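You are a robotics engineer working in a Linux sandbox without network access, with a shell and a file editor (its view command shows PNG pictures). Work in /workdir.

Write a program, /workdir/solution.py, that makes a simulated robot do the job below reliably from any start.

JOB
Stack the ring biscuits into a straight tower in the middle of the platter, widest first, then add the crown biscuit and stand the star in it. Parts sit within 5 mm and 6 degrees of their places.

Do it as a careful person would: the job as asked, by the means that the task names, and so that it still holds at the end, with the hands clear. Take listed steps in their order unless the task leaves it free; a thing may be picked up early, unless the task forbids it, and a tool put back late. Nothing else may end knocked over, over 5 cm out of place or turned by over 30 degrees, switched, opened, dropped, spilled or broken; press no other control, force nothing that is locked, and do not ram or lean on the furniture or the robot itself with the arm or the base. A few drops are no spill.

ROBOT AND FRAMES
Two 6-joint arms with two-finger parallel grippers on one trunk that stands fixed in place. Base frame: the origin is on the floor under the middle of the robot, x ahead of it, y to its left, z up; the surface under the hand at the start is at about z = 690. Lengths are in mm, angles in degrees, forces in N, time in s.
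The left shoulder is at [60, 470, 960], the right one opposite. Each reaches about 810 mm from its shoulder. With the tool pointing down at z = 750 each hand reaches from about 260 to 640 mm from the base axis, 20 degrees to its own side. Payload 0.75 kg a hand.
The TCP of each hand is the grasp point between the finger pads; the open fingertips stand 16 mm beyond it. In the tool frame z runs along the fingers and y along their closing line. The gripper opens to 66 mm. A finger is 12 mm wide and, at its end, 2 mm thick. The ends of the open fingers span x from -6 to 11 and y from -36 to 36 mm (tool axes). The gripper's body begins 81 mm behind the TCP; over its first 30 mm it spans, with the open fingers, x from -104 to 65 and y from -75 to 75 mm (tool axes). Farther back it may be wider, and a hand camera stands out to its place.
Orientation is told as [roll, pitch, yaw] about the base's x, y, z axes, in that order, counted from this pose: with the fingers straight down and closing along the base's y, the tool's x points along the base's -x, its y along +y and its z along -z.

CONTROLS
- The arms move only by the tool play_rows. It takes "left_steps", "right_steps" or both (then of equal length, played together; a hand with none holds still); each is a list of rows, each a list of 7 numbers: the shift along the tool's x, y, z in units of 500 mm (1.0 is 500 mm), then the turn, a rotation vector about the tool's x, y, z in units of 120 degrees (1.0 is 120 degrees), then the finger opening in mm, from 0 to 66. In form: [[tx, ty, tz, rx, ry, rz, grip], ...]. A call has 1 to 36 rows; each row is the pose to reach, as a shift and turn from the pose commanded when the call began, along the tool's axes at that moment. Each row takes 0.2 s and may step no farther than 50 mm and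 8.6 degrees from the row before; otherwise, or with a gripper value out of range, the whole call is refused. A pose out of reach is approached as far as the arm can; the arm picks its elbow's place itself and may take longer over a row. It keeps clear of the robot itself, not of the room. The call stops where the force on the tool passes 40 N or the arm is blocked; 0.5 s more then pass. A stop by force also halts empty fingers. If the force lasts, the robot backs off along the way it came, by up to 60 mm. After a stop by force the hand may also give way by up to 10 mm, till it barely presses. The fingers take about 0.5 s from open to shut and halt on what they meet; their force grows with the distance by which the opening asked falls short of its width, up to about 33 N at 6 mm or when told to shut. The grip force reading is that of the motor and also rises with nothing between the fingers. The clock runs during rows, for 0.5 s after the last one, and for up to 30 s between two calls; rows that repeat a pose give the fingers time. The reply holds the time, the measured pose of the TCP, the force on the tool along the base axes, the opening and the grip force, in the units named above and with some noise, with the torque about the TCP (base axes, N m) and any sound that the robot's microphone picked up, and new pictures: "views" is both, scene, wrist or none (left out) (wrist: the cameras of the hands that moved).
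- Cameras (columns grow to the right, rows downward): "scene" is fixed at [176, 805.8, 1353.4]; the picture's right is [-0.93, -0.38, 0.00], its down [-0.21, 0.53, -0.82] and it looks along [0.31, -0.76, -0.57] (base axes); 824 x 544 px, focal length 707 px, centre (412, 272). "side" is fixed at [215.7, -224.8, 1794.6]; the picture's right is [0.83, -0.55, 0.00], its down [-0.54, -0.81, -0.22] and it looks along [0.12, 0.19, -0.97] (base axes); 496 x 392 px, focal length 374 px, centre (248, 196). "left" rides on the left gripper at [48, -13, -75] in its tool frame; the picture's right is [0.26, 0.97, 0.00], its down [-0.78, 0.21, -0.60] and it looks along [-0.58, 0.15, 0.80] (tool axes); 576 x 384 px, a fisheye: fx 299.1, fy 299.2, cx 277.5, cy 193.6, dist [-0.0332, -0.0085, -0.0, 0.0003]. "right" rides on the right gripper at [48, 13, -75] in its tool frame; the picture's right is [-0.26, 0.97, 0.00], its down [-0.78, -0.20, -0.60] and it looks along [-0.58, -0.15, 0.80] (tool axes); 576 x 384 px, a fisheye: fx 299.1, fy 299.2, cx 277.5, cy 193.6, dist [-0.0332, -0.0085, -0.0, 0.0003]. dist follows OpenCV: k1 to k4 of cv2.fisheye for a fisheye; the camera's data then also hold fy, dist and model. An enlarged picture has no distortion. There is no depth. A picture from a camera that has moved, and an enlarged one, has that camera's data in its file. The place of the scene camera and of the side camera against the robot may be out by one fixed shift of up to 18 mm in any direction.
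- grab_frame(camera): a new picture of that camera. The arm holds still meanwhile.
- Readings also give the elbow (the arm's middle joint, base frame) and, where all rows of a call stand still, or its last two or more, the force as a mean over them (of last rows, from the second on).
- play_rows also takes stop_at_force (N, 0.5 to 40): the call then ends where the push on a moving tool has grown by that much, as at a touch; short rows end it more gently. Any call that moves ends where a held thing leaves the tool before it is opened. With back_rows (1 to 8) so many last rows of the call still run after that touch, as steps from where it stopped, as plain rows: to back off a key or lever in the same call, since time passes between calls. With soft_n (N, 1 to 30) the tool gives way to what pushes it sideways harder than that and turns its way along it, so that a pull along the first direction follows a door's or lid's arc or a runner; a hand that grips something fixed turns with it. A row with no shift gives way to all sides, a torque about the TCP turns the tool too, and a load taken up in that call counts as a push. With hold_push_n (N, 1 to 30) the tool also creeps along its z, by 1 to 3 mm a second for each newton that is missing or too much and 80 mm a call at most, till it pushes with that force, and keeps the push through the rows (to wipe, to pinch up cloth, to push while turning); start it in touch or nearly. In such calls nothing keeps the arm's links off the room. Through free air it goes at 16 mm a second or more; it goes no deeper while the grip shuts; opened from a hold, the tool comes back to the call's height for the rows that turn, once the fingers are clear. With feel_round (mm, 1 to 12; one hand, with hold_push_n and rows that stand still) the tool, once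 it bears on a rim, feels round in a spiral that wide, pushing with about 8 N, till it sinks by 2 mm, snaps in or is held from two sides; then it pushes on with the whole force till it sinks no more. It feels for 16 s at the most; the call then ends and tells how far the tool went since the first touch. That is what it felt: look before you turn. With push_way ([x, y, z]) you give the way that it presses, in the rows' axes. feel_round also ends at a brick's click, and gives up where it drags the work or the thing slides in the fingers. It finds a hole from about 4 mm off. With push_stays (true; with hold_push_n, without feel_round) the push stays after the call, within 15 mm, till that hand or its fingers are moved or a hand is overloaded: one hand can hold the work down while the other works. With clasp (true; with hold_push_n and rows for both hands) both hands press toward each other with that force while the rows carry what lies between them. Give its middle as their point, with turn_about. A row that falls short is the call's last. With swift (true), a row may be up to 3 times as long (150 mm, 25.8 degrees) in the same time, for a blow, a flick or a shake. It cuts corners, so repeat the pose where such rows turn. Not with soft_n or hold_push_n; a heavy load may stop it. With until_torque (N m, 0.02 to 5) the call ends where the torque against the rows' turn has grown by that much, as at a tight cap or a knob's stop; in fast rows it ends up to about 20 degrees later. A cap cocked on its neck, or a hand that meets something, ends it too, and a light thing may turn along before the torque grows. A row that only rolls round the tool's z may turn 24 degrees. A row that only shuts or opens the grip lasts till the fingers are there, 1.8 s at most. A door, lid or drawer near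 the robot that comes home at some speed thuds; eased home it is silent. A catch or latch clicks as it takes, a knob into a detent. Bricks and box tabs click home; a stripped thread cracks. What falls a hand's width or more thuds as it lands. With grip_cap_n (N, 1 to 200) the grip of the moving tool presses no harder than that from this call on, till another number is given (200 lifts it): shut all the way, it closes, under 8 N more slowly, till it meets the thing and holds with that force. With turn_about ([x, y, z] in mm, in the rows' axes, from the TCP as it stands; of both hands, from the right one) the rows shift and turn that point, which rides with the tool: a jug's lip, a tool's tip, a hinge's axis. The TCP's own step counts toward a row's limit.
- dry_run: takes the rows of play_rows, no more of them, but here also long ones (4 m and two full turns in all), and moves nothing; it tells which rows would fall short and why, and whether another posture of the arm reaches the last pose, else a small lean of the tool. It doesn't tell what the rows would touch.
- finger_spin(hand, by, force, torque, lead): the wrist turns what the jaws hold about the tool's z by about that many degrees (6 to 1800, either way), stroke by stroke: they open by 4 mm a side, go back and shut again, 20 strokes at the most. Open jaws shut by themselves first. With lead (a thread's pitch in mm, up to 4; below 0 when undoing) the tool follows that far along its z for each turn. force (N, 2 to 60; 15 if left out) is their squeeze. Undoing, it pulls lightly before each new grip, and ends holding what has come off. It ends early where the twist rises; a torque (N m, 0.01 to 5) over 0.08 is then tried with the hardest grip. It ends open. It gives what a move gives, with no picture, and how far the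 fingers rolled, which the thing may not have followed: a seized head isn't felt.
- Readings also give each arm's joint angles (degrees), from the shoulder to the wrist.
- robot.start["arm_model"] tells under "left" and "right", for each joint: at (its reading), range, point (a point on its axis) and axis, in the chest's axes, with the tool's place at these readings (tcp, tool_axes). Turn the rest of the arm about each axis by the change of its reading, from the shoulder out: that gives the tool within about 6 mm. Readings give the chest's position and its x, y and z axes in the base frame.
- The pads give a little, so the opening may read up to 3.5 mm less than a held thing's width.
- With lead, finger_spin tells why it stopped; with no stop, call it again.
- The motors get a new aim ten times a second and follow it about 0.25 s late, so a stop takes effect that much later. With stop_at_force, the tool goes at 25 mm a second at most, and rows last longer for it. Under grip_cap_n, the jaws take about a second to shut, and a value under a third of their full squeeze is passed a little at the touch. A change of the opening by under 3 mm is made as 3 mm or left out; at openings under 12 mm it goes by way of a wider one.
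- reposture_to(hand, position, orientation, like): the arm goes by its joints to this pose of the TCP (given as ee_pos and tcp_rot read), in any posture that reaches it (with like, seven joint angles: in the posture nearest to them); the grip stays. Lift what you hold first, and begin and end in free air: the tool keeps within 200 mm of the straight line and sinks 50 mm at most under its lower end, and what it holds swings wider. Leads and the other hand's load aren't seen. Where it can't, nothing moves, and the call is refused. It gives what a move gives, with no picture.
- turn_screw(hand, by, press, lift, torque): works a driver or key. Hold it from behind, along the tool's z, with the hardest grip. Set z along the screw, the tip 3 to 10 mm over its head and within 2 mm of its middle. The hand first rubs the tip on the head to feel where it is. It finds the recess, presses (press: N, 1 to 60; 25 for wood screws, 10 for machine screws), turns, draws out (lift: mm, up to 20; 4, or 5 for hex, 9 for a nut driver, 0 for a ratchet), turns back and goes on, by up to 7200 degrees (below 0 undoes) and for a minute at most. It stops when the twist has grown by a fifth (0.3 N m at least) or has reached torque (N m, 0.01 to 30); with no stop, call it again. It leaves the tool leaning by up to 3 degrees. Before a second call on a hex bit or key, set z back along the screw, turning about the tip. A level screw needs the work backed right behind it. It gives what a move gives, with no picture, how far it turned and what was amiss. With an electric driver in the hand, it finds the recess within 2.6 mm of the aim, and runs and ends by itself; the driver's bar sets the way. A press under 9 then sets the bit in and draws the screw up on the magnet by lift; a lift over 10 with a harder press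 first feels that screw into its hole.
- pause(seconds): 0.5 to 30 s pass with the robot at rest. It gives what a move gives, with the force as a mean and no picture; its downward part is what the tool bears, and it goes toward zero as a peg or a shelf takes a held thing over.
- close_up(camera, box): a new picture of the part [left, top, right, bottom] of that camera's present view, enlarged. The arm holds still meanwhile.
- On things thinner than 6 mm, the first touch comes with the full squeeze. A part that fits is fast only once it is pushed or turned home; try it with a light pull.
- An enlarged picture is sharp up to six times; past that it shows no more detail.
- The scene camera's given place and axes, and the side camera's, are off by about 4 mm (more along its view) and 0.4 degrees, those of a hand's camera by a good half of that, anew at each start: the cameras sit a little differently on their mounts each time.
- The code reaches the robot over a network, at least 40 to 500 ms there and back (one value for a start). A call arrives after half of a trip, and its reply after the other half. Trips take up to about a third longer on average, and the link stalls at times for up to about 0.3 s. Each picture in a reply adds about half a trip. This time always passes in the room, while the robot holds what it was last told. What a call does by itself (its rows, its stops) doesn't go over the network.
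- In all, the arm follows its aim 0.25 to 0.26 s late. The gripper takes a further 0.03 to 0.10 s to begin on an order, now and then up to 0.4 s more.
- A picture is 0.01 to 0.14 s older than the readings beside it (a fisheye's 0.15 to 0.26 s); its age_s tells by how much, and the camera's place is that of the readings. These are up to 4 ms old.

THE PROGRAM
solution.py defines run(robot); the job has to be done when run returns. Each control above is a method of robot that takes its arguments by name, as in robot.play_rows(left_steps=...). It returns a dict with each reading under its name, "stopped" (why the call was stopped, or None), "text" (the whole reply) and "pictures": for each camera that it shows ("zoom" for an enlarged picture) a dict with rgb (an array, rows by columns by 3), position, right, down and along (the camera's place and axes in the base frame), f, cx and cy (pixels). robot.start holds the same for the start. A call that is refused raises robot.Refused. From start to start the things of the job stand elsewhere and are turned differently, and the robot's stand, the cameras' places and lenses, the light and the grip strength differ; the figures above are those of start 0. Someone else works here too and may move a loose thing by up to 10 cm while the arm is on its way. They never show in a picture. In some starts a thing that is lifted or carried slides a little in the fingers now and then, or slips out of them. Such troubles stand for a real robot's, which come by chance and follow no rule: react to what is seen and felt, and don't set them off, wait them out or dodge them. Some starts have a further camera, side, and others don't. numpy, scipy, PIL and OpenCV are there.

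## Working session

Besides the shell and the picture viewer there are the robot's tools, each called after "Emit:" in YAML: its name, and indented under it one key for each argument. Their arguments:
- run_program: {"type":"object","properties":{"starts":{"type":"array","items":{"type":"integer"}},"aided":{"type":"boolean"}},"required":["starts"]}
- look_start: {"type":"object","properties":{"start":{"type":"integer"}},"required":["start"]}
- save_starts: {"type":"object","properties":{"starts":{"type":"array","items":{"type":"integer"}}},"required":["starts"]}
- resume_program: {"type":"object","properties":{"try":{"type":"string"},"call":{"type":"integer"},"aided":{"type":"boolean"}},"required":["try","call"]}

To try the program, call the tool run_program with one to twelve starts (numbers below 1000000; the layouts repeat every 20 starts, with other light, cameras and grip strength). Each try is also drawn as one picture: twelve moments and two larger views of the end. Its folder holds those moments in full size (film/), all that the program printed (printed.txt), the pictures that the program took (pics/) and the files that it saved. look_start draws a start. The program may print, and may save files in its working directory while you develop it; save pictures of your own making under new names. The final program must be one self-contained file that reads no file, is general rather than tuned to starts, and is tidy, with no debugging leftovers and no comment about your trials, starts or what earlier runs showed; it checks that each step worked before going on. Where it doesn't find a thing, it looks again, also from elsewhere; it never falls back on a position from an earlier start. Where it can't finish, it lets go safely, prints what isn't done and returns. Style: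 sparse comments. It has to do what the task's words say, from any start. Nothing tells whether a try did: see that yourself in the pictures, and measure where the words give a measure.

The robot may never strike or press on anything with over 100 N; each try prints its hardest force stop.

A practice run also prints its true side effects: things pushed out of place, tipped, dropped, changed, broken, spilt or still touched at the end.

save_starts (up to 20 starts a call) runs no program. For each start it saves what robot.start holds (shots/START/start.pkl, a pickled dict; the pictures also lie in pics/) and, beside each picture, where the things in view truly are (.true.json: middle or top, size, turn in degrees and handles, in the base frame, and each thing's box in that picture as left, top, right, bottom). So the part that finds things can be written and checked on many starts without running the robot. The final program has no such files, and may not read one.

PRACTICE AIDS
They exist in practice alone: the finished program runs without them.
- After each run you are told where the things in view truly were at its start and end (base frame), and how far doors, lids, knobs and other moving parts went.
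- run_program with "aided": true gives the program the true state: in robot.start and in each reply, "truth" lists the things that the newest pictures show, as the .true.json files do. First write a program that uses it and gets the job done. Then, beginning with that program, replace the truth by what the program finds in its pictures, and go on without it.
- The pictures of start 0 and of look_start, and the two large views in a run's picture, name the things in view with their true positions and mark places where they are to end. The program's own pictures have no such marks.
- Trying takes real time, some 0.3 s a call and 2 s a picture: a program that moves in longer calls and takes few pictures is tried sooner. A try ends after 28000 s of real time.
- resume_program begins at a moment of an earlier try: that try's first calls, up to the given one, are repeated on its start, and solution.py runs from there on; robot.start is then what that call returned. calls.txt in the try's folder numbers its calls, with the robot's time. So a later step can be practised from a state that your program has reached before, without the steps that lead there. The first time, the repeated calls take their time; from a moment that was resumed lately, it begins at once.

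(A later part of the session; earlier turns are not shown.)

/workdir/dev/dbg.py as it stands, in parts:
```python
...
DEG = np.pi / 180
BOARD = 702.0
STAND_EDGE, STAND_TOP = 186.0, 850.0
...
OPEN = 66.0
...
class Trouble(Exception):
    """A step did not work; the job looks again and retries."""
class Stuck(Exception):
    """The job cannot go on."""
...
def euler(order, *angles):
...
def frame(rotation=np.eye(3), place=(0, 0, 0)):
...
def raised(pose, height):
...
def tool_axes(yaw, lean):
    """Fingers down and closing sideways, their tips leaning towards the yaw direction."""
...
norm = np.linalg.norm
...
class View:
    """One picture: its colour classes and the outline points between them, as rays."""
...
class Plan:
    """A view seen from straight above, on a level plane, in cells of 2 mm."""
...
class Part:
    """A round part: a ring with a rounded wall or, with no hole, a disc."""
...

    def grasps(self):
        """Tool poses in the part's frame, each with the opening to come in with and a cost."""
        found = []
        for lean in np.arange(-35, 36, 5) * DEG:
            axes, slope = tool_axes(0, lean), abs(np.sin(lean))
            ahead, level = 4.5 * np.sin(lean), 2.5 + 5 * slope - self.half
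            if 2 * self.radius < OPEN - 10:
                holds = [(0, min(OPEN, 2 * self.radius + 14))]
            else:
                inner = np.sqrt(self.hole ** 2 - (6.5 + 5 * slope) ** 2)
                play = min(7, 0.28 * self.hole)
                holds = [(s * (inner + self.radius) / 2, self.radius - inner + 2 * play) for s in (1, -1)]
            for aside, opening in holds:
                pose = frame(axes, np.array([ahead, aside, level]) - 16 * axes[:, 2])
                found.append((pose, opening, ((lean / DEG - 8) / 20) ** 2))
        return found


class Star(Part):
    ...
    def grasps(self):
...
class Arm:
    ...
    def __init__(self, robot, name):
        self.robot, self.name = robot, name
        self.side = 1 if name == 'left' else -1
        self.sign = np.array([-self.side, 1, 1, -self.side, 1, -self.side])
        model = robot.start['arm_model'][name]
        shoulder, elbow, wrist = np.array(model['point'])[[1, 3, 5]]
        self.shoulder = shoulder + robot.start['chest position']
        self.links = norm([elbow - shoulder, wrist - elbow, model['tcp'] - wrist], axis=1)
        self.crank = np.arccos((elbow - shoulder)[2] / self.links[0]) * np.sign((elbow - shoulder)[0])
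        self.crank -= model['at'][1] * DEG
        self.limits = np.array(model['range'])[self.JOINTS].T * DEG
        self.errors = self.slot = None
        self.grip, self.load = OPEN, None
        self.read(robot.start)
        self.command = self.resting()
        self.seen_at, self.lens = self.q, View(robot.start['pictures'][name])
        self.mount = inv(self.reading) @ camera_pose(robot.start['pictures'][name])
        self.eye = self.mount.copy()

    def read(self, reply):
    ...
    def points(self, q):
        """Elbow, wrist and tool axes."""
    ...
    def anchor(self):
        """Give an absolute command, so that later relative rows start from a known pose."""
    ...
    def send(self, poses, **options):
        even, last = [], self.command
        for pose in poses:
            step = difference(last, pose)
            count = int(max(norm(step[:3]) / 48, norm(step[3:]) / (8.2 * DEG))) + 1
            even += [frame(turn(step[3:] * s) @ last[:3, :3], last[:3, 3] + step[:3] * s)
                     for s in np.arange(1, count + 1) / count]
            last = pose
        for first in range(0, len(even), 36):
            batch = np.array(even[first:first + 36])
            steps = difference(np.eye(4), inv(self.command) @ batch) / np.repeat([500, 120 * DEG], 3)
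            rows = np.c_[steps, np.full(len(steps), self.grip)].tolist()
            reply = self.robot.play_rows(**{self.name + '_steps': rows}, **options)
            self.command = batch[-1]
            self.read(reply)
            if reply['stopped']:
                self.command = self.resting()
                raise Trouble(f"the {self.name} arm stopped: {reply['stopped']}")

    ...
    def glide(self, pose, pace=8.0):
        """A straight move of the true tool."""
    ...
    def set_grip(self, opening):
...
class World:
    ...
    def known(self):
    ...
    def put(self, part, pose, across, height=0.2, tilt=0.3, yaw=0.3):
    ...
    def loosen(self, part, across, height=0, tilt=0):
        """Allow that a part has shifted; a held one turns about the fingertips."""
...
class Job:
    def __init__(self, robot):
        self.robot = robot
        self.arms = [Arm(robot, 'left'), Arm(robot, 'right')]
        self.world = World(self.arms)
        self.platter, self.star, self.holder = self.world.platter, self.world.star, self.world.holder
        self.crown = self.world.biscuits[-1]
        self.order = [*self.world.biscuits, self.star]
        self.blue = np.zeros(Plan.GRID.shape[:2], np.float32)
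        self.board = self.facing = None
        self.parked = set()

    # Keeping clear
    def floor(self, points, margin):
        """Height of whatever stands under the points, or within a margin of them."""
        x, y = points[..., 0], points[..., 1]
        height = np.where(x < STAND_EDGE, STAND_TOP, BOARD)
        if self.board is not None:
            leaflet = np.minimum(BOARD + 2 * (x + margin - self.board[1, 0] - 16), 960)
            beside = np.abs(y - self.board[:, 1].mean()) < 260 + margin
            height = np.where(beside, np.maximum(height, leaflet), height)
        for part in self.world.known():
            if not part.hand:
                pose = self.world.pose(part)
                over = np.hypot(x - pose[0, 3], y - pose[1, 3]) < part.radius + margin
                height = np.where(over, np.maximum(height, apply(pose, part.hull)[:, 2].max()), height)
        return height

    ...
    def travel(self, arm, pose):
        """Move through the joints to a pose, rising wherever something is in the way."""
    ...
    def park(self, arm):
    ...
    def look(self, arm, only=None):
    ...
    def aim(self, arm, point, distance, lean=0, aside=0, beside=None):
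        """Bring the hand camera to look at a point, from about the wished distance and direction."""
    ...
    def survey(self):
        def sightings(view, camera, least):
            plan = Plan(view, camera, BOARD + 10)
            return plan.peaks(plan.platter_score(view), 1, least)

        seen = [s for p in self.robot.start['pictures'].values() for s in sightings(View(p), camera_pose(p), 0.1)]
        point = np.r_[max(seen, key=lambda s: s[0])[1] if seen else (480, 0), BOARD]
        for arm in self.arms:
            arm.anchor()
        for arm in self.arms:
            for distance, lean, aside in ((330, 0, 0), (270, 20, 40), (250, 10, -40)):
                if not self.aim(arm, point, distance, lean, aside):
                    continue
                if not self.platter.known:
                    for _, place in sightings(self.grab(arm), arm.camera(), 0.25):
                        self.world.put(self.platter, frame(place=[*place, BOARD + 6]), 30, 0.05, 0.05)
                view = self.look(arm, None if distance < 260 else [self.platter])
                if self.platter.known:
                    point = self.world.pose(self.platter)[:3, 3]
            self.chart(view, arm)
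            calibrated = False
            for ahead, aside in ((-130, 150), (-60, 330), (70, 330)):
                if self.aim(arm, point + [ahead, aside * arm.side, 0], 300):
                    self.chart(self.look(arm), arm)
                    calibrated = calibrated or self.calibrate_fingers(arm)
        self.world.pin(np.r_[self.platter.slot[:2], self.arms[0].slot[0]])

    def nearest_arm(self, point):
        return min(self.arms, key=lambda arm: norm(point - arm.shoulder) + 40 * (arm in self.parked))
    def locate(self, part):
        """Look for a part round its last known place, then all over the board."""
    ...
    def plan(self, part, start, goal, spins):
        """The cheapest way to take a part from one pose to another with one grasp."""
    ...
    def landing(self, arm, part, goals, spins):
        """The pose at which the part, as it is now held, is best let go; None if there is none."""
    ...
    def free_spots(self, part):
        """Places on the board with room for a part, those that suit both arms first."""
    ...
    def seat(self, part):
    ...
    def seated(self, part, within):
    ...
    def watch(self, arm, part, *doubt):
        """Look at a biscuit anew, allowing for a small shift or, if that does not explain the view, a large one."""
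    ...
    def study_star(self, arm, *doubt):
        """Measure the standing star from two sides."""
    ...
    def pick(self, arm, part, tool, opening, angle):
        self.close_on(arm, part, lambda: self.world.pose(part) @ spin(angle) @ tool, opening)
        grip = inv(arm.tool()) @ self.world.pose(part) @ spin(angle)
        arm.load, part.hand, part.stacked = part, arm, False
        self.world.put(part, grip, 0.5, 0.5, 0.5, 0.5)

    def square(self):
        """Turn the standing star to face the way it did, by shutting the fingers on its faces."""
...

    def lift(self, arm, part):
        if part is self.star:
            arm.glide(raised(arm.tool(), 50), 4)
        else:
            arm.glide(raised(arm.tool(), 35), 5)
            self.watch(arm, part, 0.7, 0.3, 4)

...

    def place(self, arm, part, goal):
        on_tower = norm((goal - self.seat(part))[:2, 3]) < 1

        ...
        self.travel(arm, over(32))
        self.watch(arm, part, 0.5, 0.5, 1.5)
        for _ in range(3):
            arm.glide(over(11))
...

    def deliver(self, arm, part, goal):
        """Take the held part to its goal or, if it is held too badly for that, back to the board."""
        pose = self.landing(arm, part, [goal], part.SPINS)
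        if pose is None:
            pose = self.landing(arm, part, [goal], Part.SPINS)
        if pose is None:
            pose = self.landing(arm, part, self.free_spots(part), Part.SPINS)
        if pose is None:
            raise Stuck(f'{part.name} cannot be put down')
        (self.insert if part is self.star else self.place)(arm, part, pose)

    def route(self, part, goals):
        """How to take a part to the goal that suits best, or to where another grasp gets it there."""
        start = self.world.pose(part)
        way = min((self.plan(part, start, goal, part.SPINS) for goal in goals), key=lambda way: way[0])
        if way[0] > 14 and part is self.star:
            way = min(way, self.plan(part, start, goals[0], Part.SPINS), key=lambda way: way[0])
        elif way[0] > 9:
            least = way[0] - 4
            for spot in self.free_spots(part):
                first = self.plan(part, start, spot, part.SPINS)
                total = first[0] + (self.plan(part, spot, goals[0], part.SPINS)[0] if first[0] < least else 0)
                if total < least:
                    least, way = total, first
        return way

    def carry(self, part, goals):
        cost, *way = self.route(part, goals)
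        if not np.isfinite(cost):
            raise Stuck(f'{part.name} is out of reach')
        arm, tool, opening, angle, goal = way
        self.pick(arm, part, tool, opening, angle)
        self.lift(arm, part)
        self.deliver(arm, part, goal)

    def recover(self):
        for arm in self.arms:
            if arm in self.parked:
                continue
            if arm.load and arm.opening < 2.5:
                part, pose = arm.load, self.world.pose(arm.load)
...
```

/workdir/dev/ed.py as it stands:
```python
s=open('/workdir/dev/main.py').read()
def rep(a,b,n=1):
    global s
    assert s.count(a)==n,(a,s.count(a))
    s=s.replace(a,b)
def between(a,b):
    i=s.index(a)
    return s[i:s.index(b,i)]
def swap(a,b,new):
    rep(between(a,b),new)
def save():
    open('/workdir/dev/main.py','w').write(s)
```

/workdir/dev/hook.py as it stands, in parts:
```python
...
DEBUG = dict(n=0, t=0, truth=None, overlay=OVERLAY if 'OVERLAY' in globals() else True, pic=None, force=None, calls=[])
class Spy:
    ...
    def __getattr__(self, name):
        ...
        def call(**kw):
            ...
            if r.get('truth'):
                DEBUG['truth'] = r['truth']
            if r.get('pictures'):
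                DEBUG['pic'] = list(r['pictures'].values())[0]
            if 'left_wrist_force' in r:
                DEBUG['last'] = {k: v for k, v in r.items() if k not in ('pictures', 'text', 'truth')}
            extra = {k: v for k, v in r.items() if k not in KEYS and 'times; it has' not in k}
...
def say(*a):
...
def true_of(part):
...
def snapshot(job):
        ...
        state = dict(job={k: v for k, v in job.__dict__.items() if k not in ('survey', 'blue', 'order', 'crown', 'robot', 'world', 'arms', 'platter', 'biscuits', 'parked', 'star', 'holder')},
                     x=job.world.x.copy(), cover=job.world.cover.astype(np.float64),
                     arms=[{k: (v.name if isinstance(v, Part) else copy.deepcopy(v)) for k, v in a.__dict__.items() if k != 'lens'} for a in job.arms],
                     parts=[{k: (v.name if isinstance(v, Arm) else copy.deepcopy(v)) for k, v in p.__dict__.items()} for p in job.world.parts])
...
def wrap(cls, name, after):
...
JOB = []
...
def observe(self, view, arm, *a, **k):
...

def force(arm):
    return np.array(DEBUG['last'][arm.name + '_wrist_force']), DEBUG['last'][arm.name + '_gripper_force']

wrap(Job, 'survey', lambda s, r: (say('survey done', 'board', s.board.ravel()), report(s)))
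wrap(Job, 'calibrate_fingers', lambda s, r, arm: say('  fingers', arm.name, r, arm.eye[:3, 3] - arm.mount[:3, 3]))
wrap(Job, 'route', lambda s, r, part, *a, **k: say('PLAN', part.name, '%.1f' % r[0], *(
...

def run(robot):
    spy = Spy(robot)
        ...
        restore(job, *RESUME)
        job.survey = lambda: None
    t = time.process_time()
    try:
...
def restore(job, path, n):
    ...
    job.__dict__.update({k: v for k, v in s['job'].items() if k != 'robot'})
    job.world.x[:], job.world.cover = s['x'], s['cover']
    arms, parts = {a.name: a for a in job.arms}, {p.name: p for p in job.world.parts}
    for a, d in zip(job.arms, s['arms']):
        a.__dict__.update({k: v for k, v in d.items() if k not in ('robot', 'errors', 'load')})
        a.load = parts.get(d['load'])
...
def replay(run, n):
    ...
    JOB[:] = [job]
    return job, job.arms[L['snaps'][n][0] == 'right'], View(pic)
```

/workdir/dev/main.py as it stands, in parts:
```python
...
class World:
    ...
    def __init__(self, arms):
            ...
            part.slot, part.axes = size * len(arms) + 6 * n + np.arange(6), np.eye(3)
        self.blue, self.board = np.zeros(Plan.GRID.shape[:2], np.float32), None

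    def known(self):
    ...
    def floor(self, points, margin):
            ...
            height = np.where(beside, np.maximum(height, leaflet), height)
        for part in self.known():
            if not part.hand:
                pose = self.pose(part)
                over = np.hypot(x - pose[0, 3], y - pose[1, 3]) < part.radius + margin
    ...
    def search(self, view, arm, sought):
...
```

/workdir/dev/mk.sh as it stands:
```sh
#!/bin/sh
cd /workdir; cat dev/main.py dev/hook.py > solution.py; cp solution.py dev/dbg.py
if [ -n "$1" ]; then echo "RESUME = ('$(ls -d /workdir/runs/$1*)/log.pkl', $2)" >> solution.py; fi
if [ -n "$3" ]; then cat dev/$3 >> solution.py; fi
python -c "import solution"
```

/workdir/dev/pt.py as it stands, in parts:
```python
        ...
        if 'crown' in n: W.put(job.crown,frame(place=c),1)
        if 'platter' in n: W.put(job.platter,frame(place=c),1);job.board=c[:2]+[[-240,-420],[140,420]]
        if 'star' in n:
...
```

```bash
cd /workdir; python - <<'E'
exec(open('/workdir/dev/ed.py').read())
rep("        self.blue, self.board = np.zeros(Plan.GRID.shape[:2], np.float32), None\n",
"        self.blue, self.board = np.zeros(Plan.GRID.shape[:2], np.float32), Plan.GRID[[0, -1], [0, -1]]\n")
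swap("        height = np.where(x < STAND_EDGE","        for part in self.known():\n            if not part.hand:\n                pose",
'''        leaflet = np.clip(BOARD + 2 * (x + margin - self.board[1, 0] - 16), BOARD, 960)
        height = np.where(np.abs(y - self.board[:, 1].mean()) < 260 + margin, leaflet, BOARD)
        height = np.where(x < STAND_EDGE, STAND_TOP, height)
''')
rep('''    def grasps(self):
        found = []
        for lean in np.arange(0, 61, 10) * DEG:
            axes = tool_axes(0, lean)
            found.append((frame(axes, -10 * axes[:, 2]), 30, ((lean / DEG - 25) / 15) ** 2))
        return found
''','''    def grasps(self):
        """By its faces or, for a star that lies on one of them, by its two side points."""
        found = []
        for lean in np.arange(0, 61, 10) * DEG:
            axes = tool_axes(0, lean)
            found.append((frame(axes, -10 * axes[:, 2]), 30, ((lean / DEG - 25) / 15) ** 2))
        for lean in np.array([-65, -55, -45, 55, 60, 65, 70]) * DEG:
            axes = tool_axes(np.pi / 2, lean)
            found.append((frame(axes, [0, 0, 5.7] - 14 * axes[:, 2]), 52, 16))
        return found
''')
rep("self.grip, self.load = OPEN, None","self.grip, self.load, self.taken = OPEN, None, None")
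rep("""            reply = self.robot.play_rows(**{self.name + '_steps': rows}, **options)
""","""            try:
                reply = self.robot.play_rows(**{self.name + '_steps': rows}, **options)
            except self.robot.Refused as refusal:
                raise Trouble(refusal) from refusal
""")
rep("""        arm.load, part.hand, part.stacked = part, arm, False
""","""        arm.load, arm.taken, part.hand, part.stacked = part, arm.tool(), arm, False
""")
swap("    def lift(self","    def place(self",'''    def confirm(self, arm, part, *doubt):
        length, share, _ = self.watch(arm, part, *doubt)
        if share < 0.55 or length < part.radius:
            self.put_back(arm, part)
            raise Trouble(f'{part.name} was not held as planned')

    def lift(self, arm, part):
        if part is self.star:
            arm.glide(raised(arm.tool(), 50), 4)
        else:
            arm.glide(raised(arm.tool(), 35), 5)
            self.confirm(arm, part, 0.7, 0.3, 4)

    def release(self, arm, part, rest):
        arm.set_grip(min(OPEN, arm.opening + 11))
        arm.load = part.hand = None
        self.world.put(part, rest, 1.5, 0.3, 0.4)
        arm.glide(raised(arm.tool(), 2 * part.half + 20), 6)

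    def put_back(self, arm, part):
        """Let go of a part where it was taken."""
        self.travel(arm, raised(arm.taken, 35))
        arm.glide(raised(arm.taken, 2), 4)
        self.release(arm, part, self.world.pose(part))
        part.known = False

''')
rep("""        self.watch(arm, part, 0.5, 0.5, 1.5)
""","""        self.confirm(arm, part, 0.5, 0.5, 1.5)
""")
swap("    def deliver(self","def run(robot)",'''    def deliver(self, arm, part, goal):
        """Take the held part to its goal or, if it is held too badly for that, out of the hand."""
        choices = [([goal], part.SPINS), ([goal], Part.SPINS), (self.free_spots(part), Part.SPINS)]
        for goals, spins in choices:
            pose = self.landing(arm, part, goals, spins)
            if pose is not None:
                return (self.insert if part is self.star else self.place)(arm, part, pose)
        self.put_back(arm, part)
        raise Trouble(f'{part.name} cannot be set down as it is held')

    def route(self, part, goals):
        """How to take a part to the goal that suits best, or to where another grasp gets it there."""
        start = self.world.pose(part)
        way = min((self.plan(part, start, goal, part.SPINS) for goal in goals), key=lambda way: way[0])
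        if way[0] > 14 and part is self.star:
            way = min(way, self.plan(part, start, goals[0], Part.SPINS), key=lambda way: way[0])
        if way[0] > (30 if part is self.star else 9):
            least = way[0] - 4
            for spot in self.free_spots(part):
                first = self.plan(part, start, spot, Part.SPINS)
                total = first[0] + (self.plan(part, spot, goals[0], Part.SPINS)[0] if first[0] < least else 0)
                if total < least:
                    least, way = total, first
        return way

    def carry(self, part, goals):
        cost, *way = self.route(part, goals)
        if not np.isfinite(cost):
            part.known = False
            raise Trouble(f'{part.name} is out of reach')
        arm, tool, opening, angle, goal = way
        self.pick(arm, part, tool, opening, angle)
        self.lift(arm, part)
        self.deliver(arm, part, goal)

    # The job

    def recover(self):
        for arm in self.arms:
            if arm in self.parked:
                continue
            if arm.load and arm.opening < 2.5:
                part, pose = arm.load, self.world.pose(arm.load)
                arm.load = part.hand = None
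                self.world.put(part, pose, 1)
                part.known, self.shaken = False, True
            with suppress(Trouble):
                if not arm.load and arm.grip == 0:
                    arm.set_grip(min(OPEN, arm.opening + 11))
                arm.glide(raised(arm.tool(), 40))
            arm.anchor()

    def inspect(self):
        """Measure all that is stacked afresh, from several sides."""
        tower = [part for part in self.order if part.stacked]
        for part in [self.platter, *tower]:
            self.world.loosen(part, 1.5, 0.2, 0.3)
        point = self.world.pose(self.platter)[:3, 3] + [0, 0, 5 * len(tower)]
        for arm in sorted(self.arms, key=lambda arm: arm in self.parked):
            for aside in (-30, 30):
                if self.aim(arm, point, 280, 20, aside):
                    self.look(arm)
        self.shaken = False

    def unfinished(self):
        """The parts that are not yet in their places, in their order."""
        sound = self.platter.known
        for part in self.order:
            sound = part.stacked = sound and self.seated(part, 4.2 if part.stacked or part.tries > 2 else 2.6)
        return [part for part in self.order if not part.stacked]

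    def step(self):
        """Do what comes next; tells whether all is done."""
        if not self.surveyed:
            self.survey()
        if not self.platter.known:
            self.locate(self.platter)
        left = self.unfinished()
        if not left:
            if self.square():
                return False
            self.inspect()
            return not self.unfinished()
        part, middle = left[0], self.world.pose(self.platter)[:2, 3]
        held = [p for p in left if p.hand]
        strays = [p for p in left if p.known and norm(self.world.pose(p)[:2, 3] - middle) < 80 + p.radius]
        if held:
            self.deliver(held[0].hand, held[0], self.seat(part) if part.hand else self.free_spots(held[0])[0])
        elif not part.known:
            self.locate(part)
        elif strays and strays != [part]:
            top = max(strays, key=lambda p: self.world.pose(p)[2, 3])
            self.carry(top, self.free_spots(top))
        elif self.shaken and not strays:
            self.inspect()
        elif part is self.star and self.facing is None:
            self.study_star(self.nearest_arm(self.world.pose(part)[:3, 3]), 1, 0.2, 0.5)
            if part.known:
                self.facing = euler('Z', np.arctan2(*self.world.pose(part)[1::-1, 0]))
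        else:
            part.tries += 1
            self.carry(part, [self.seat(part)])
        return False

    def build(self):
        troubles = 0
        for _ in range(80):
            try:
                if self.step():
                    return
            except Trouble as trouble:
                troubles += 1
                self.recover()
                if troubles > 15:
                    raise Stuck(trouble) from trouble
        raise Stuck('too many tries')

    def run(self):
        try:
            self.build()
        except Stuck as reason:
            print(f'Stopped: {reason}. Not in place:', ', '.join(part.name for part in self.unfinished()))
        for arm in self.arms * 2:
            try:
                if arm.load:
                    self.put_back(arm, arm.load)
                self.park(arm)
            except Trouble:
                self.recover()


''')
rep("        self.facing = None\n","        self.facing = None\n        self.surveyed = self.shaken = False\n")
rep("""self.arms[0].slot[0]])
""","""self.arms[0].slot[0]])
        self.surveyed = True
""")
save()
h=open('/workdir/dev/hook.py').read()
h=h.replace("x=job.world.x.copy(),","board=job.world.board, x=job.world.x.copy(),")
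h=h.replace("if k != 'lens'} for a in job.arms]","if k != 'lens'} | {'tint': a.lens.tint} for a in job.arms]")
h=h.replace("s.board.ravel()","s.world.board.ravel()")
h=h.replace("    job.world.x[:], job.world.cover = s['x'], s['cover']\n","    job.world.x[:], job.world.cover = s['x'], s['cover']\n    job.world.board = s.get('board', s['job'].get('board'))\n    job.surveyed = True\n")
h=h.replace("        job.survey = lambda: None\n","")
h=h.replace("== 'right'], View(pic)","== 'right'], View(pic, job.arms[L['snaps'][n][0] == 'right'].lens.tint)")
h=h.replace("wrap(Job, 'calibrate_fingers'","wrap(Job, 'inspect', lambda s, r: (say('INSPECTED'), errors(s)))\nwrap(Job, 'calibrate_fingers'")
h=h.replace("def force(arm):","""def errors(job):
    W, t0 = job.world, true_of(job.platter)
    T = DEBUG.setdefault('seen', {})
    out = []
    for p in job.order:
        if p.stacked and p.name in T and 'platter' in T:
            out.append('%s %s/%s' % (p.name.split()[-1], (W.pose(p) - W.pose(job.platter))[:2, 3], (np.array(T[p.name]) - T['platter'])[:2].astype(int)))
    say('  est/true', *out)


def force(arm):""")
h=h.replace("                DEBUG['truth'] = r['truth']\n","                DEBUG['truth'] = r['truth']\n                for p in JOB[0].world.parts if JOB else ():\n                    if true_of(p):\n                        DEBUG.setdefault('seen', {})[p.name] = true_of(p)['centre']\n")
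open('/workdir/dev/hook.py','w').write(h)
p=open('/workdir/dev/pt.py').read()
open('/workdir/dev/pt.py','w').write(p.replace('job.board','W.board'))
E
sh dev/mk.sh; cd dev; python pt.py 0 0 12 16; cat > t4.py <<'E'
from dbg import *
import sys
DEBUG['overlay']=False
for run,n in (('018_start38',85),('018_start38',401),('018_start38',615),('018_start38',256),('018_start38',529),('018_start29',156),('017_start22',91)):
    job,arm,view=replay(run,n)
    print(run,n,view.tint)
    job.world.observe(view,arm,sought=(job.order[2],np.array([520,-100])) if n==91 else None)
E
python t4.py
```

```text
0 [511.  -4.] l2 r2 r1 l2 r1 l1 l2 l1 r1 r3 l4 l1 r5/40 keep 2 turn 4 2s
12 [564.  99.] l1 l4 r4> l2 l1 r0> l2 l0 l1 l1 l1 r0> l1 l3 l1 r11/60 keep inf turn 4 10s
16 [552.  36.] l2 r5 r3 l3 r4 l1 l2 l2 l2 r6 l4 l2 r12/60 keep 3 turn 6 2s
018_start38 85 [1.1 0.9 0.9]
[ 85     0s]   look right cam [ 0.1 -0.3  0.   0.   0.   0. ] + [] - [] [] 
018_start38 401 [1.1 1.  0.9]
[401     0s]   look right cam [-0.3 -0.2  0.3  0.  -0.   0. ] + [] - [] [] 
018_start38 615 [1.  0.9 0.8]
[615     0s]   look right cam [ 0.1 -0.1  0.  -0.  -0.  -0.1] + [] - [] [] 
018_start38 256 [1.2 1.1 1. ]
[256     0s]   look left cam [-0.1  0.3 -0.2  0.  -0.  -0. ] + [] - [] [] 
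018_start38 529 [1.4 1.3 1.2]
[529     0s]   look left cam [ 0.1  0.1 -0.1 -0.  -0.1 -0. ] + [] - [] [] 
018_start29 156 [0.9 1.  1. ]
[156     0s]   look left cam [ 0.  0. -0. -0.  0.  0.] + [] - ['ring 6'] [] 
017_start22 91 [0.9 0.9 0.9]
[ 91     0s]   look right cam [-0.5 -0.2 -0.4 -0.1 -0.   0.2] + ['ring 3'] - [] [] 1.0s
```

Emit:
run_program:
  starts: [25,36,38,52,37,28]
  aided: true

```text
start 25: the program ran to its end; ended at 617 s after 330 calls; force stops 0; side effects: none; picture: runs/019_start25/film.png
truly, at the start (base frame, mm): ring biscuit middle [459.0, 230.0, 708.0], turned -90.0 degrees; ring biscuit middle [314.0, -160.0, 708.0], turned -50.0 degrees; ring biscuit middle [474.0, -150.0, 708.0], turned -10.0 degrees; ring biscuit middle [354.0, 404.0, 708.0], turned 87.0 degrees; ring biscuit middle [469.0, -295.0, 708.0], turned 70.0 degrees; ring biscuit middle [492.0, 458.0, 708.0], turned -88.0 degrees; ring biscuit middle [309.0, 235.0, 708.0], turned 150.0 degrees; ring biscuit middle [254.0, 5.0, 708.0], turned -170.0 degrees; ring biscuit middle [259.0, 120.0, 708.0], turned -130.0 degrees; ring biscuit middle [249.0, -270.0, 708.0], turned -90.0 degrees; ring biscuit middle [224.0, 310.0, 708.0], turned -50.0 degrees; crown biscuit middle [224.0, -85.0, 711.0], turned -90.0 degrees; sugar star middle [329.0, -330.0, 737.0], turned -90.0 degrees; cake platter middle [409.0, 40.0, 708.0], turned -90.0 degrees; long blue board middle [359.0, 40.0, 712.0], turned -90.0 degrees; tower leaflet middle [671.0, 77.0, 823.0], turned -90.0 degrees
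truly, at the end (base frame, mm): ring biscuit middle [410.0, 40.0, 720.0], turned -120.0 degrees; ring biscuit middle [409.0, 40.0, 733.0], turned -98.0 degrees; ring biscuit middle [409.0, 40.0, 746.0], turned -10.0 degrees; ring biscuit middle [409.0, 40.0, 759.0], turned 87.0 degrees; ring biscuit middle [408.0, 40.0, 772.0], turned 139.0 degrees; ring biscuit middle [409.0, 40.0, 785.0], turned -130.0 degrees; ring biscuit middle [409.0, 40.0, 798.0], turned 157.0 degrees; ring biscuit middle [409.0, 38.0, 811.0], turned -172.0 degrees; ring biscuit middle [409.0, 40.0, 824.0], turned -100.0 degrees; ring biscuit middle [409.0, 40.0, 837.0], turned 77.0 degrees; ring biscuit middle [408.0, 39.0, 850.0], turned 162.0 degrees; crown biscuit middle [409.0, 39.0, 865.0], turned 140.0 degrees; sugar star middle [409.0, 38.0, 878.0], turned 89.0 degrees; floured tray middle [467.0, -612.0, 707.0], turned -87.0 degrees
[330   617s] END cpu 34

start 36: the program ran to its end; ended at 787 s after 416 calls; force stops 0; side effects: none; picture: runs/019_start36/film.png
truly, at the start (base frame, mm): ring biscuit middle [609.0, 230.0, 708.0], turned -90.0 degrees; ring biscuit middle [464.0, -160.0, 708.0], turned -50.0 degrees; ring biscuit middle [624.0, -150.0, 708.0], turned -10.0 degrees; ring biscuit middle [474.0, 375.0, 708.0], turned 30.0 degrees; ring biscuit middle [619.0, -295.0, 708.0], turned 70.0 degrees; ring biscuit middle [641.0, 398.0, 708.0], turned -171.0 degrees; ring biscuit middle [459.0, 235.0, 708.0], turned 150.0 degrees; ring biscuit middle [404.0, 5.0, 708.0], turned -170.0 degrees; ring biscuit middle [409.0, 120.0, 708.0], turned -130.0 degrees; ring biscuit middle [399.0, -270.0, 708.0], turned -90.0 degrees; ring biscuit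 middle [374.0, 310.0, 708.0], turned -50.0 degrees; crown biscuit middle [374.0, -85.0, 711.0], turned -90.0 degrees; sugar star middle [479.0, -330.0, 737.0], turned -90.0 degrees; long blue board middle [509.0, 40.0, 712.0], turned -90.0 degrees; cake platter middle [559.0, 40.0, 708.0], turned -90.0 degrees
truly, at the end (base frame, mm): ring biscuit middle [559.0, 40.0, 720.0], turned -81.0 degrees; ring biscuit middle [560.0, 39.0, 733.0], turned -128.0 degrees; ring biscuit middle [560.0, 40.0, 746.0], turned 40.0 degrees; ring biscuit middle [559.0, 39.0, 759.0], turned 70.0 degrees; ring biscuit middle [559.0, 38.0, 772.0], turned 42.0 degrees; ring biscuit middle [560.0, 41.0, 785.0], turned 121.0 degrees; ring biscuit middle [559.0, 39.0, 798.0], turned -161.0 degrees; ring biscuit middle [559.0, 40.0, 811.0], turned 173.0 degrees; ring biscuit middle [559.0, 39.0, 824.0], turned -82.0 degrees; ring biscuit middle [560.0, 39.0, 837.0], turned 32.0 degrees; ring biscuit middle [561.0, 39.0, 850.0], turned 30.0 degrees; crown biscuit middle [560.0, 40.0, 865.0], turned -70.0 degrees; sugar star middle [561.0, 40.0, 878.0], turned 90.0 degrees; floured tray middle [608.0, -612.0, 707.0], turned -90.0 degrees
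[ 69   131s] TROUBLE ring 2 has slid in the fingers
[416   786s] END cpu 31

start 38: the program ran to its end; ended at 647 s after 318 calls; force stops 0; side effects: none; picture: runs/019_start38/film.png
truly, at the start (base frame, mm): ring biscuit middle [559.0, 280.0, 708.0], turned -90.0 degrees; ring biscuit middle [414.0, -110.0, 708.0], turned -50.0 degrees; ring biscuit middle [574.0, -100.0, 708.0], turned -10.0 degrees; ring biscuit middle [398.0, 493.0, 708.0], turned 150.0 degrees; ring biscuit middle [569.0, -245.0, 708.0], turned 70.0 degrees; ring biscuit middle [589.0, 506.0, 708.0], turned -129.0 degrees; ring biscuit middle [422.0, 279.0, 708.0], turned -94.0 degrees; ring biscuit middle [354.0, 55.0, 708.0], turned -170.0 degrees; ring biscuit middle [359.0, 170.0, 708.0], turned -130.0 degrees; ring biscuit middle [349.0, -220.0, 708.0], turned -90.0 degrees; ring biscuit middle [324.0, 360.0, 708.0], turned -50.0 degrees; crown biscuit middle [324.0, -35.0, 711.0], turned -90.0 degrees; sugar star middle [429.0, -280.0, 737.0], turned -90.0 degrees; long blue board middle [459.0, 90.0, 712.0], turned -90.0 degrees; cake platter middle [509.0, 90.0, 708.0], turned -90.0 degrees; tower leaflet middle [760.0, 90.0, 823.0], turned -90.0 degrees
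truly, at the end (base frame, mm): ring biscuit middle [508.0, 90.0, 720.0], turned -100.0 degrees; ring biscuit middle [509.0, 90.0, 733.0], turned 0.0 degrees; ring biscuit middle [511.0, 90.0, 746.0], turned 49.0 degrees; ring biscuit middle [509.0, 90.0, 759.0], turned 50.0 degrees; ring biscuit middle [508.0, 90.0, 772.0], turned 22.0 degrees; ring biscuit middle [508.0, 89.0, 785.0], turned -161.0 degrees; ring biscuit middle [510.0, 89.0, 798.0], turned -132.0 degrees; ring biscuit middle [509.0, 89.0, 811.0], turned -142.0 degrees; ring biscuit middle [509.0, 89.0, 824.0], turned -151.0 degrees; ring biscuit middle [509.0, 89.0, 837.0], turned 20.0 degrees; ring biscuit middle [510.0, 90.0, 850.0], turned -138.0 degrees; crown biscuit middle [510.0, 87.0, 865.0], turned -70.0 degrees; sugar star middle [510.0, 87.0, 878.0], turned 89.0 degrees; floured tray middle [565.0, -585.0, 707.0], turned -90.0 degrees
[318   646s] END cpu 23

start 52: the program ran to its end; ended at 879 s after 479 calls; force stops 0; side effects: none; picture: runs/019_start52/film.png
truly, at the start (base frame, mm): ring biscuit middle [609.0, 280.0, 708.0], turned -90.0 degrees; ring biscuit middle [464.0, -110.0, 708.0], turned -50.0 degrees; ring biscuit middle [624.0, -100.0, 708.0], turned -10.0 degrees; ring biscuit middle [474.0, 425.0, 708.0], turned 30.0 degrees; ring biscuit middle [619.0, -245.0, 708.0], turned 70.0 degrees; ring biscuit middle [648.0, 499.0, 708.0], turned 112.0 degrees; ring biscuit middle [459.0, 285.0, 708.0], turned 150.0 degrees; ring biscuit middle [404.0, 55.0, 708.0], turned -170.0 degrees; ring biscuit middle [409.0, 170.0, 708.0], turned -130.0 degrees; ring biscuit middle [399.0, -220.0, 708.0], turned -90.0 degrees; ring biscuit middle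 [374.0, 360.0, 708.0], turned -50.0 degrees; crown biscuit middle [374.0, -35.0, 711.0], turned -90.0 degrees; sugar star middle [479.0, -280.0, 737.0], turned -90.0 degrees; long blue board middle [509.0, 90.0, 712.0], turned -90.0 degrees; cake platter middle [559.0, 90.0, 708.0], turned -90.0 degrees
truly, at the end (base frame, mm): ring biscuit middle [558.0, 90.0, 720.0], turned -89.0 degrees; ring biscuit middle [559.0, 91.0, 733.0], turned -1.0 degrees; ring biscuit middle [558.0, 89.0, 746.0], turned 29.0 degrees; ring biscuit middle [560.0, 90.0, 759.0], turned -70.0 degrees; ring biscuit middle [560.0, 91.0, 772.0], turned 110.0 degrees; ring biscuit middle [560.0, 90.0, 785.0], turned 52.0 degrees; ring biscuit middle [560.0, 91.0, 798.0], turned 84.0 degrees; ring biscuit middle [559.0, 90.0, 811.0], turned -131.0 degrees; ring biscuit middle [558.0, 89.0, 824.0], turned 171.0 degrees; ring biscuit middle [558.0, 89.0, 837.0], turned -77.0 degrees; ring biscuit middle [559.0, 90.0, 850.0], turned -129.0 degrees; crown biscuit middle [560.0, 89.0, 865.0], turned -65.0 degrees; sugar star middle [560.0, 89.0, 878.0], turned -129.0 degrees; floured tray middle [608.0, -583.0, 707.0], turned -91.0 degrees
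Stopped: star is nowhere to be seen. Not in place: star
[479   879s] END cpu 45

start 37: the program ran to its end; ended at 746 s after 370 calls; force stops 0; side effects: none; picture: runs/019_start37/film.png
truly, at the start (base frame, mm): ring biscuit middle [509.0, 230.0, 708.0], turned -90.0 degrees; ring biscuit middle [364.0, -160.0, 708.0], turned -50.0 degrees; ring biscuit middle [524.0, -150.0, 708.0], turned -10.0 degrees; ring biscuit middle [374.0, 375.0, 708.0], turned 30.0 degrees; ring biscuit middle [519.0, -295.0, 708.0], turned 70.0 degrees; ring biscuit middle [541.0, 475.0, 706.0], turned 157.0 degrees; ring biscuit middle [359.0, 235.0, 708.0], turned 150.0 degrees; ring biscuit middle [304.0, 5.0, 708.0], turned -170.0 degrees; ring biscuit middle [309.0, 120.0, 708.0], turned -130.0 degrees; ring biscuit middle [299.0, -270.0, 708.0], turned -90.0 degrees; ring biscuit middle [274.0, 310.0, 708.0], turned -50.0 degrees; crown biscuit middle [274.0, -85.0, 711.0], turned -90.0 degrees; sugar star middle [379.0, -330.0, 737.0], turned -90.0 degrees; long blue board middle [409.0, 40.0, 712.0], turned -90.0 degrees; cake platter middle [459.0, 40.0, 708.0], turned -90.0 degrees; tower leaflet middle [712.0, 37.0, 823.0], turned -90.0 degrees
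truly, at the end (base frame, mm): ring biscuit middle [460.0, 40.0, 720.0], turned -101.0 degrees; ring biscuit middle [459.0, 41.0, 733.0], turned -109.0 degrees; ring biscuit middle [458.0, 40.0, 746.0], turned -19.0 degrees; ring biscuit middle [459.0, 41.0, 759.0], turned -59.0 degrees; ring biscuit middle [458.0, 39.0, 772.0], turned 147.0 degrees; ring biscuit middle [457.0, 39.0, 785.0], turned 87.0 degrees; ring biscuit middle [460.0, 39.0, 798.0], turned 92.0 degrees; ring biscuit middle [458.0, 40.0, 811.0], turned -152.0 degrees; ring biscuit middle [459.0, 40.0, 824.0], turned -134.0 degrees; ring biscuit middle [458.0, 40.0, 837.0], turned 38.0 degrees; ring biscuit middle [459.0, 40.0, 850.0], turned 31.0 degrees; crown biscuit middle [460.0, 40.0, 865.0], turned -30.0 degrees; sugar star middle [460.0, 39.0, 878.0], turned 89.0 degrees; floured tray middle [515.0, -635.0, 707.0], turned -90.0 degrees
[370   745s] END cpu 38

start 28: the program ran to its end; ended at 764 s after 364 calls; force stops 0; side effects: none; picture: runs/019_start28/film.png
truly, at the start (base frame, mm): ring biscuit middle [609.0, 180.0, 708.0], turned -90.0 degrees; ring biscuit middle [464.0, -210.0, 708.0], turned -50.0 degrees; ring biscuit middle [624.0, -200.0, 708.0], turned -10.0 degrees; ring biscuit middle [474.0, 325.0, 708.0], turned 30.0 degrees; ring biscuit middle [619.0, -345.0, 708.0], turned 70.0 degrees; ring biscuit middle [664.0, 368.0, 708.0], turned -176.0 degrees; ring biscuit middle [459.0, 185.0, 708.0], turned 150.0 degrees; ring biscuit middle [404.0, -45.0, 708.0], turned -170.0 degrees; ring biscuit middle [409.0, 70.0, 708.0], turned -130.0 degrees; ring biscuit middle [399.0, -320.0, 708.0], turned -90.0 degrees; ring biscuit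 middle [374.0, 260.0, 708.0], turned -50.0 degrees; crown biscuit middle [374.0, -135.0, 711.0], turned -90.0 degrees; sugar star middle [479.0, -380.0, 737.0], turned -90.0 degrees; long blue board middle [509.0, -10.0, 712.0], turned -90.0 degrees; cake platter middle [559.0, -10.0, 708.0], turned -90.0 degrees
truly, at the end (base frame, mm): ring biscuit middle [558.0, -10.0, 720.0], turned -61.0 degrees; ring biscuit middle [558.0, -10.0, 733.0], turned -108.0 degrees; ring biscuit middle [558.0, -11.0, 746.0], turned 40.0 degrees; ring biscuit middle [559.0, -11.0, 759.0], turned 70.0 degrees; ring biscuit middle [560.0, -11.0, 772.0], turned 139.0 degrees; ring biscuit middle [559.0, -10.0, 785.0], turned 107.0 degrees; ring biscuit middle [558.0, -11.0, 798.0], turned -132.0 degrees; ring biscuit middle [558.0, -11.0, 811.0], turned -134.0 degrees; ring biscuit middle [559.0, -10.0, 824.0], turned -157.0 degrees; ring biscuit middle [560.0, -9.0, 837.0], turned 11.0 degrees; ring biscuit middle [560.0, -10.0, 850.0], turned -159.0 degrees; crown biscuit middle [559.0, -9.0, 865.0], turned -64.0 degrees; sugar star middle [559.0, -9.0, 878.0], turned 89.0 degrees; floured tray middle [604.0, -667.0, 707.0], turned -92.0 degrees
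[ 97   202s] TROUBLE ring 4 has moved
[320   679s] TROUBLE the stem did not go in
[364   764s] END cpu 27
```

```bash
cd /workdir; cat > dev/sum.py <<'E'
import sys,glob,re,pickle,numpy as np
for run in sorted(sum([glob.glob('/workdir/runs/%s*'%a) for a in sys.argv[1:]],[])):
    L=open(run+'/dbg.txt').read().splitlines()
    seq=[]
    for l in L:
        m=re.search(r'(PLACED|TROUBLE|INSPECTED) ?(.*)',l)
        if m: seq.append({'PLACED':m[2].replace('ring ',''),'TROUBLE':'!'+l[1:4].strip(),'INSPECTED':'I'}[m[1]])
    print(run[14:],' '.join(seq))
    e=[l for l in L if 'est/true' in l]
    if e:
        v=np.array([[float(x) for x in (a+' '+b).split()] for a,b in re.findall(r'\[([^\]]*)\]/\[([^\]]*)\]',e[-1])]).reshape(-1,4)
        if len(v):print('   true off',np.round(np.hypot(v[:,2],v[:,3]),1),'est err max %.1f'%np.hypot(*(v[:,:2]-v[:,2:]).T).max())
    g=[l[1:4].strip()+re.search(r"- \[[^\]]*\]",l)[0] for l in L if re.search(r"look.*- \['",l)]
    if g:print('   gone',*g)
E
python dev/sum.py 019
```

```text
019_start25 1 2 3 4 5 6 7 8 9 10 11 crown star I
   true off [1.  0.  0.  0.  1.  0.  0.  2.  0.  0.  1.4 1.  2. ] est err max 1.4
019_start28 1 2 3 !97 4 5 6 7 8 9 10 10 11 crown !320 star I
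   true off [1.  1.  1.4 1.  1.4 0.  1.4 1.4 0.  1.4 1.  1.  1. ] est err max 1.9
   gone 29- ['ring 3'] 181- ['ring 9']
019_start36 1 !69 2 2 3 4 5 6 7 8 8 8 9 10 11 crown star I
   true off [0.  1.4 1.  1.  2.  1.4 1.  0.  1.  1.4 2.2 1.  2. ] est err max 1.2
   gone 18- ['ring 2']
019_start37 1 2 3 4 5 6 6 7 8 9 10 11 crown star I
   true off [1.  1.  1.  1.  1.4 2.2 1.4 1.  0.  1.  0.  1.  1.4] est err max 1.6
019_start38 1 2 3 4 5 6 7 8 9 10 11 crown star I
   true off [1.  0.  2.  0.  1.  1.4 1.4 1.  1.  1.  1.  3.2 3.2] est err max 1.8
019_start52 1 2 2 3 3 4 5 5 6 7 8 9 10 10 11 11 crown star
```

```bash
cd /workdir; grep -h "est/true" runs/019*/dbg.txt | cut -c12-420; sed -n '/PLAN star/,$p' runs/019_start52/dbg.txt | grep -v "look\|travel" | sed -n '14,26p' | cut -c1-190;  sed -n '/PICKED star/,/TROUBLE/p' runs/019_start28/dbg.txt | grep -v "look\|travel" | cut -c1-190
```

```text
]   est/true 1 [ 1.8 -0.1]/[1 0] 2 [ 0.2 -0.5]/[0 0] 3 [-0.8 -0.3]/[0 0] 4 [-1.3  0.4]/[0 0] 5 [-0.7  0.6]/[-1  0] 6 [-0.7 -0.2]/[0 0] 7 [-0.4 -0.1]/[0 0] 8 [-0.8 -1.4]/[ 0 -2] 9 [-0.8  0.3]/[0 0] 10 [-0.1 -0.8]/[0 0] 11 [-1.2 -0.9]/[-1 -1] crown [-0.2 -1.2]/[ 0 -1] star [-0.5 -1.4]/[ 0 -2]
]   est/true 1 [0.9 0.3]/[-1  0] 2 [-0.5  0.4]/[-1  0] 3 [-0.9 -0.4]/[-1 -1] 4 [-0.6 -0.6]/[ 0 -1] 5 [ 0.5 -1.5]/[ 1 -1] 6 [-0.2 -0.9]/[0 0] 7 [-1.1 -0.6]/[-1 -1] 8 [-1.  -0.5]/[-1 -1] 9 [-0.8  0.4]/[0 0] 10 [0.3 1. ]/[1 1] 11 [ 0.  -0.1]/[1 0] crown [-0.2  1.4]/[0 1] star [-0.7  1.4]/[0 1]
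]   est/true 1 [ 0.9 -0.8]/[0 0] 2 [ 0.5 -1.2]/[ 1 -1] 3 [ 0.6 -0.8]/[1 0] 4 [-0.5 -0.6]/[ 0 -1] 5 [ 0.3 -1.5]/[ 0 -2] 6 [0.3 0.7]/[1 1] 7 [ 0.3 -0.4]/[ 0 -1] 8 [-0.5 -0.6]/[0 0] 9 [ 0.3 -0.5]/[ 0 -1] 10 [ 0.1 -0.6]/[ 1 -1] 11 [ 1.4 -0.5]/[ 2 -1] crown [ 1.2 -0. ]/[1 0] star [1.5 0.1]/[2 0]
]   est/true 1 [1.8 0.2]/[1 0] 2 [0.  0.3]/[0 1] 3 [-0.2  0.9]/[-1  0] 4 [-0.1  1.5]/[0 1] 5 [-0.7  0.6]/[-1 -1] 6 [-1.5 -0.3]/[-2 -1] 7 [ 0.7 -0.5]/[ 1 -1] 8 [-0.9 -0.1]/[-1  0] 9 [-0.2  0.5]/[0 0] 10 [-0.7  0.1]/[-1  0] 11 [-0.2  0.1]/[0 0] crown [ 1.1 -0.3]/[1 0] star [ 1.  -0.3]/[ 1 -1]
]   est/true 1 [0.4 1.1]/[-1  0] 2 [0.5 0.1]/[0 0] 3 [1.6 0.2]/[2 0] 4 [0.4 0.1]/[0 0] 5 [-0.4  0.1]/[-1  0] 6 [-0.6 -0.6]/[-1 -1] 7 [ 0.2 -0.3]/[ 1 -1] 8 [-0.5 -1. ]/[ 0 -1] 9 [-0.1 -0.3]/[ 0 -1] 10 [-0.6 -0.1]/[ 0 -1] 11 [0.5 0.2]/[1 0] crown [-0.1 -2.6]/[ 1 -3] star [ 0.1 -2.8]/[ 1 -3]
[376   650s]   peer right [34.7 58.2 66.7] rel [-0.7 -0.6 56.6] [-0.  -0.2] yaw 51 true [([560.0, 89.0, 910.0], 1, -130.0), ([561.0, 90.0, 865.0], 0, -65.0)]
[377   652s]   settle right [ 0.2 -0.1 -0.4  0.1 -0.2  0.1] [ -8.3 -10.   -0.7]
[378   654s]   glide right [ 0.2  0.2 -0.2  0.2 -0.1 -0. ] [-2.9 -3.2  0. ]
[379   654s]   peer left [65.1 66.7 66.7] rel [ 0.9 -0.2 47.1] [-0.8 -0.7] yaw 50 true [([561.0, 90.0, 900.0], 1, -130.0), ([562.0, 91.0, 865.0], 0, -65.0)]
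[380   654s]   peer right [35.1 57.6 44.4] rel [ 0.7 -0.1 46.9] [-0.5 -0.7] yaw 50 true [([561.0, 90.0, 899.0], 1, -130.0), ([562.0, 91.0, 865.0], 0, -65.0)]
[381   656s]   glide right [ 0.3  0.5  3.5  0.3 -0.3 -0.3] [ 9.4 10.8 -1.4]
[382   656s]   peer left [49.7 66.8 50. ] rel [-0.8 -0.9 40.5] [-0.5 -0.6] yaw 51 true [([560.0, 90.0, 894.0], 0, -129.0), ([561.0, 90.0, 865.0], 0, -65.0)]
[383   656s]   peer right [32.7 54.7 38.9] rel [-0.8 -0.7 40.7] [-0.5 -0.5] yaw 51 true [([560.0, 90.0, 894.0], 0, -129.0), ([561.0, 90.0, 865.0], 0, -65.0)]
[384   659s]   glide right [-0.2  0.2 -0.8  0.2  0.  -0. ] [-3.3 -3.3  1.1]
[385   659s]   peer left [32.1 60.5 44.4] rel [-0.8 -0.9 25.1] [-0.1 -0.2] yaw 51 true [([559.0, 89.0, 878.0], 0, -129.0), ([560.0, 89.0, 865.0], 0, -65.0)]
[386   659s]   peer right [23.3 54.9 55.6] rel [-0.7 -0.7 25.1] [-0.1 -0.1] yaw 51 true [([559.0, 89.0, 878.0], 0, -129.0), ([560.0, 89.0, 865.0], 0, -65.0)]
[386   659s]   settle right [-0.2  0.3 -0.7  0.1 -0.1  0.1] [-3.3 -3.3  1.1]
[388   666s]   grip right 18 17.5 0.2
[306   650s] PICKED star
[306   650s]     star known [ 470.7 -382.   799.2] tilt 0.2 ('true', [480.0, -380.0, 787.0], 0, [755.0, 819.0])
[312   668s]   peer left [48.7 71.  38.9] rel [-1.8 -0.2 72.6] [-0.2  0.4] yaw 91 true [([559.0, -11.0, 927.0], 0, 90.0), ([561.0, -11.0, 865.0], 0, -65.0)]
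[313   668s]   peer right [55.2 67.7 72.2] rel [-1.8  0.1 72.7] [0.3 0.1] yaw 91 true [([559.0, -11.0, 927.0], 0, 90.0), ([561.0, -11.0, 865.0], 0, -65.0)]
[314   674s]   glide right [ -0.7  -0.4 -13.3  -0.6   0.7  -0.3] [8.5 5.6 0.2]
[315   674s]   peer left [54.5 73.1 44.4] rel [-0.3 -0.  42.9] [0.4 0.7] yaw 91 true [([560.0, -12.0, 895.0], 1, 90.0), ([559.0, -12.0, 865.0], 0, -65.0)]
[316   674s]   peer right [44.2 62.3 66.7] rel [ 0.1 -0.5 42.1] [0.6 0.5] yaw 91 true [([560.0, -12.0, 895.0], 1, 90.0), ([559.0, -12.0, 865.0], 0, -65.0)]
[317   676s]   settle right [ 0.7 -0.6  0.2 -0.6  0.5  0.2] [-1.8 -1.  -3. ]
[318   679s]   glide right [ 2.2 -0.2  4.9  0.1 -0.4 -0.4] [12.6  7.4  0.9]
[319   679s]   peer left [56.5 77.1 61.1] rel [ 2.4 -0.1 51.3] [-0.4 -0.1] yaw 90 true [([562.0, -12.0, 905.0], 0, 89.0), ([560.0, -12.0, 865.0], 0, -64.0)]
[320   679s]   peer right [59.8 67.8 72.2] rel [ 2.2 -0.1 51.2] [-0.4 -0.2] yaw 90 true [([562.0, -12.0, 905.0], 0, 89.0), ([560.0, -12.0, 865.0], 0, -64.0)]
[320   679s] TROUBLE the stem did not go in
```

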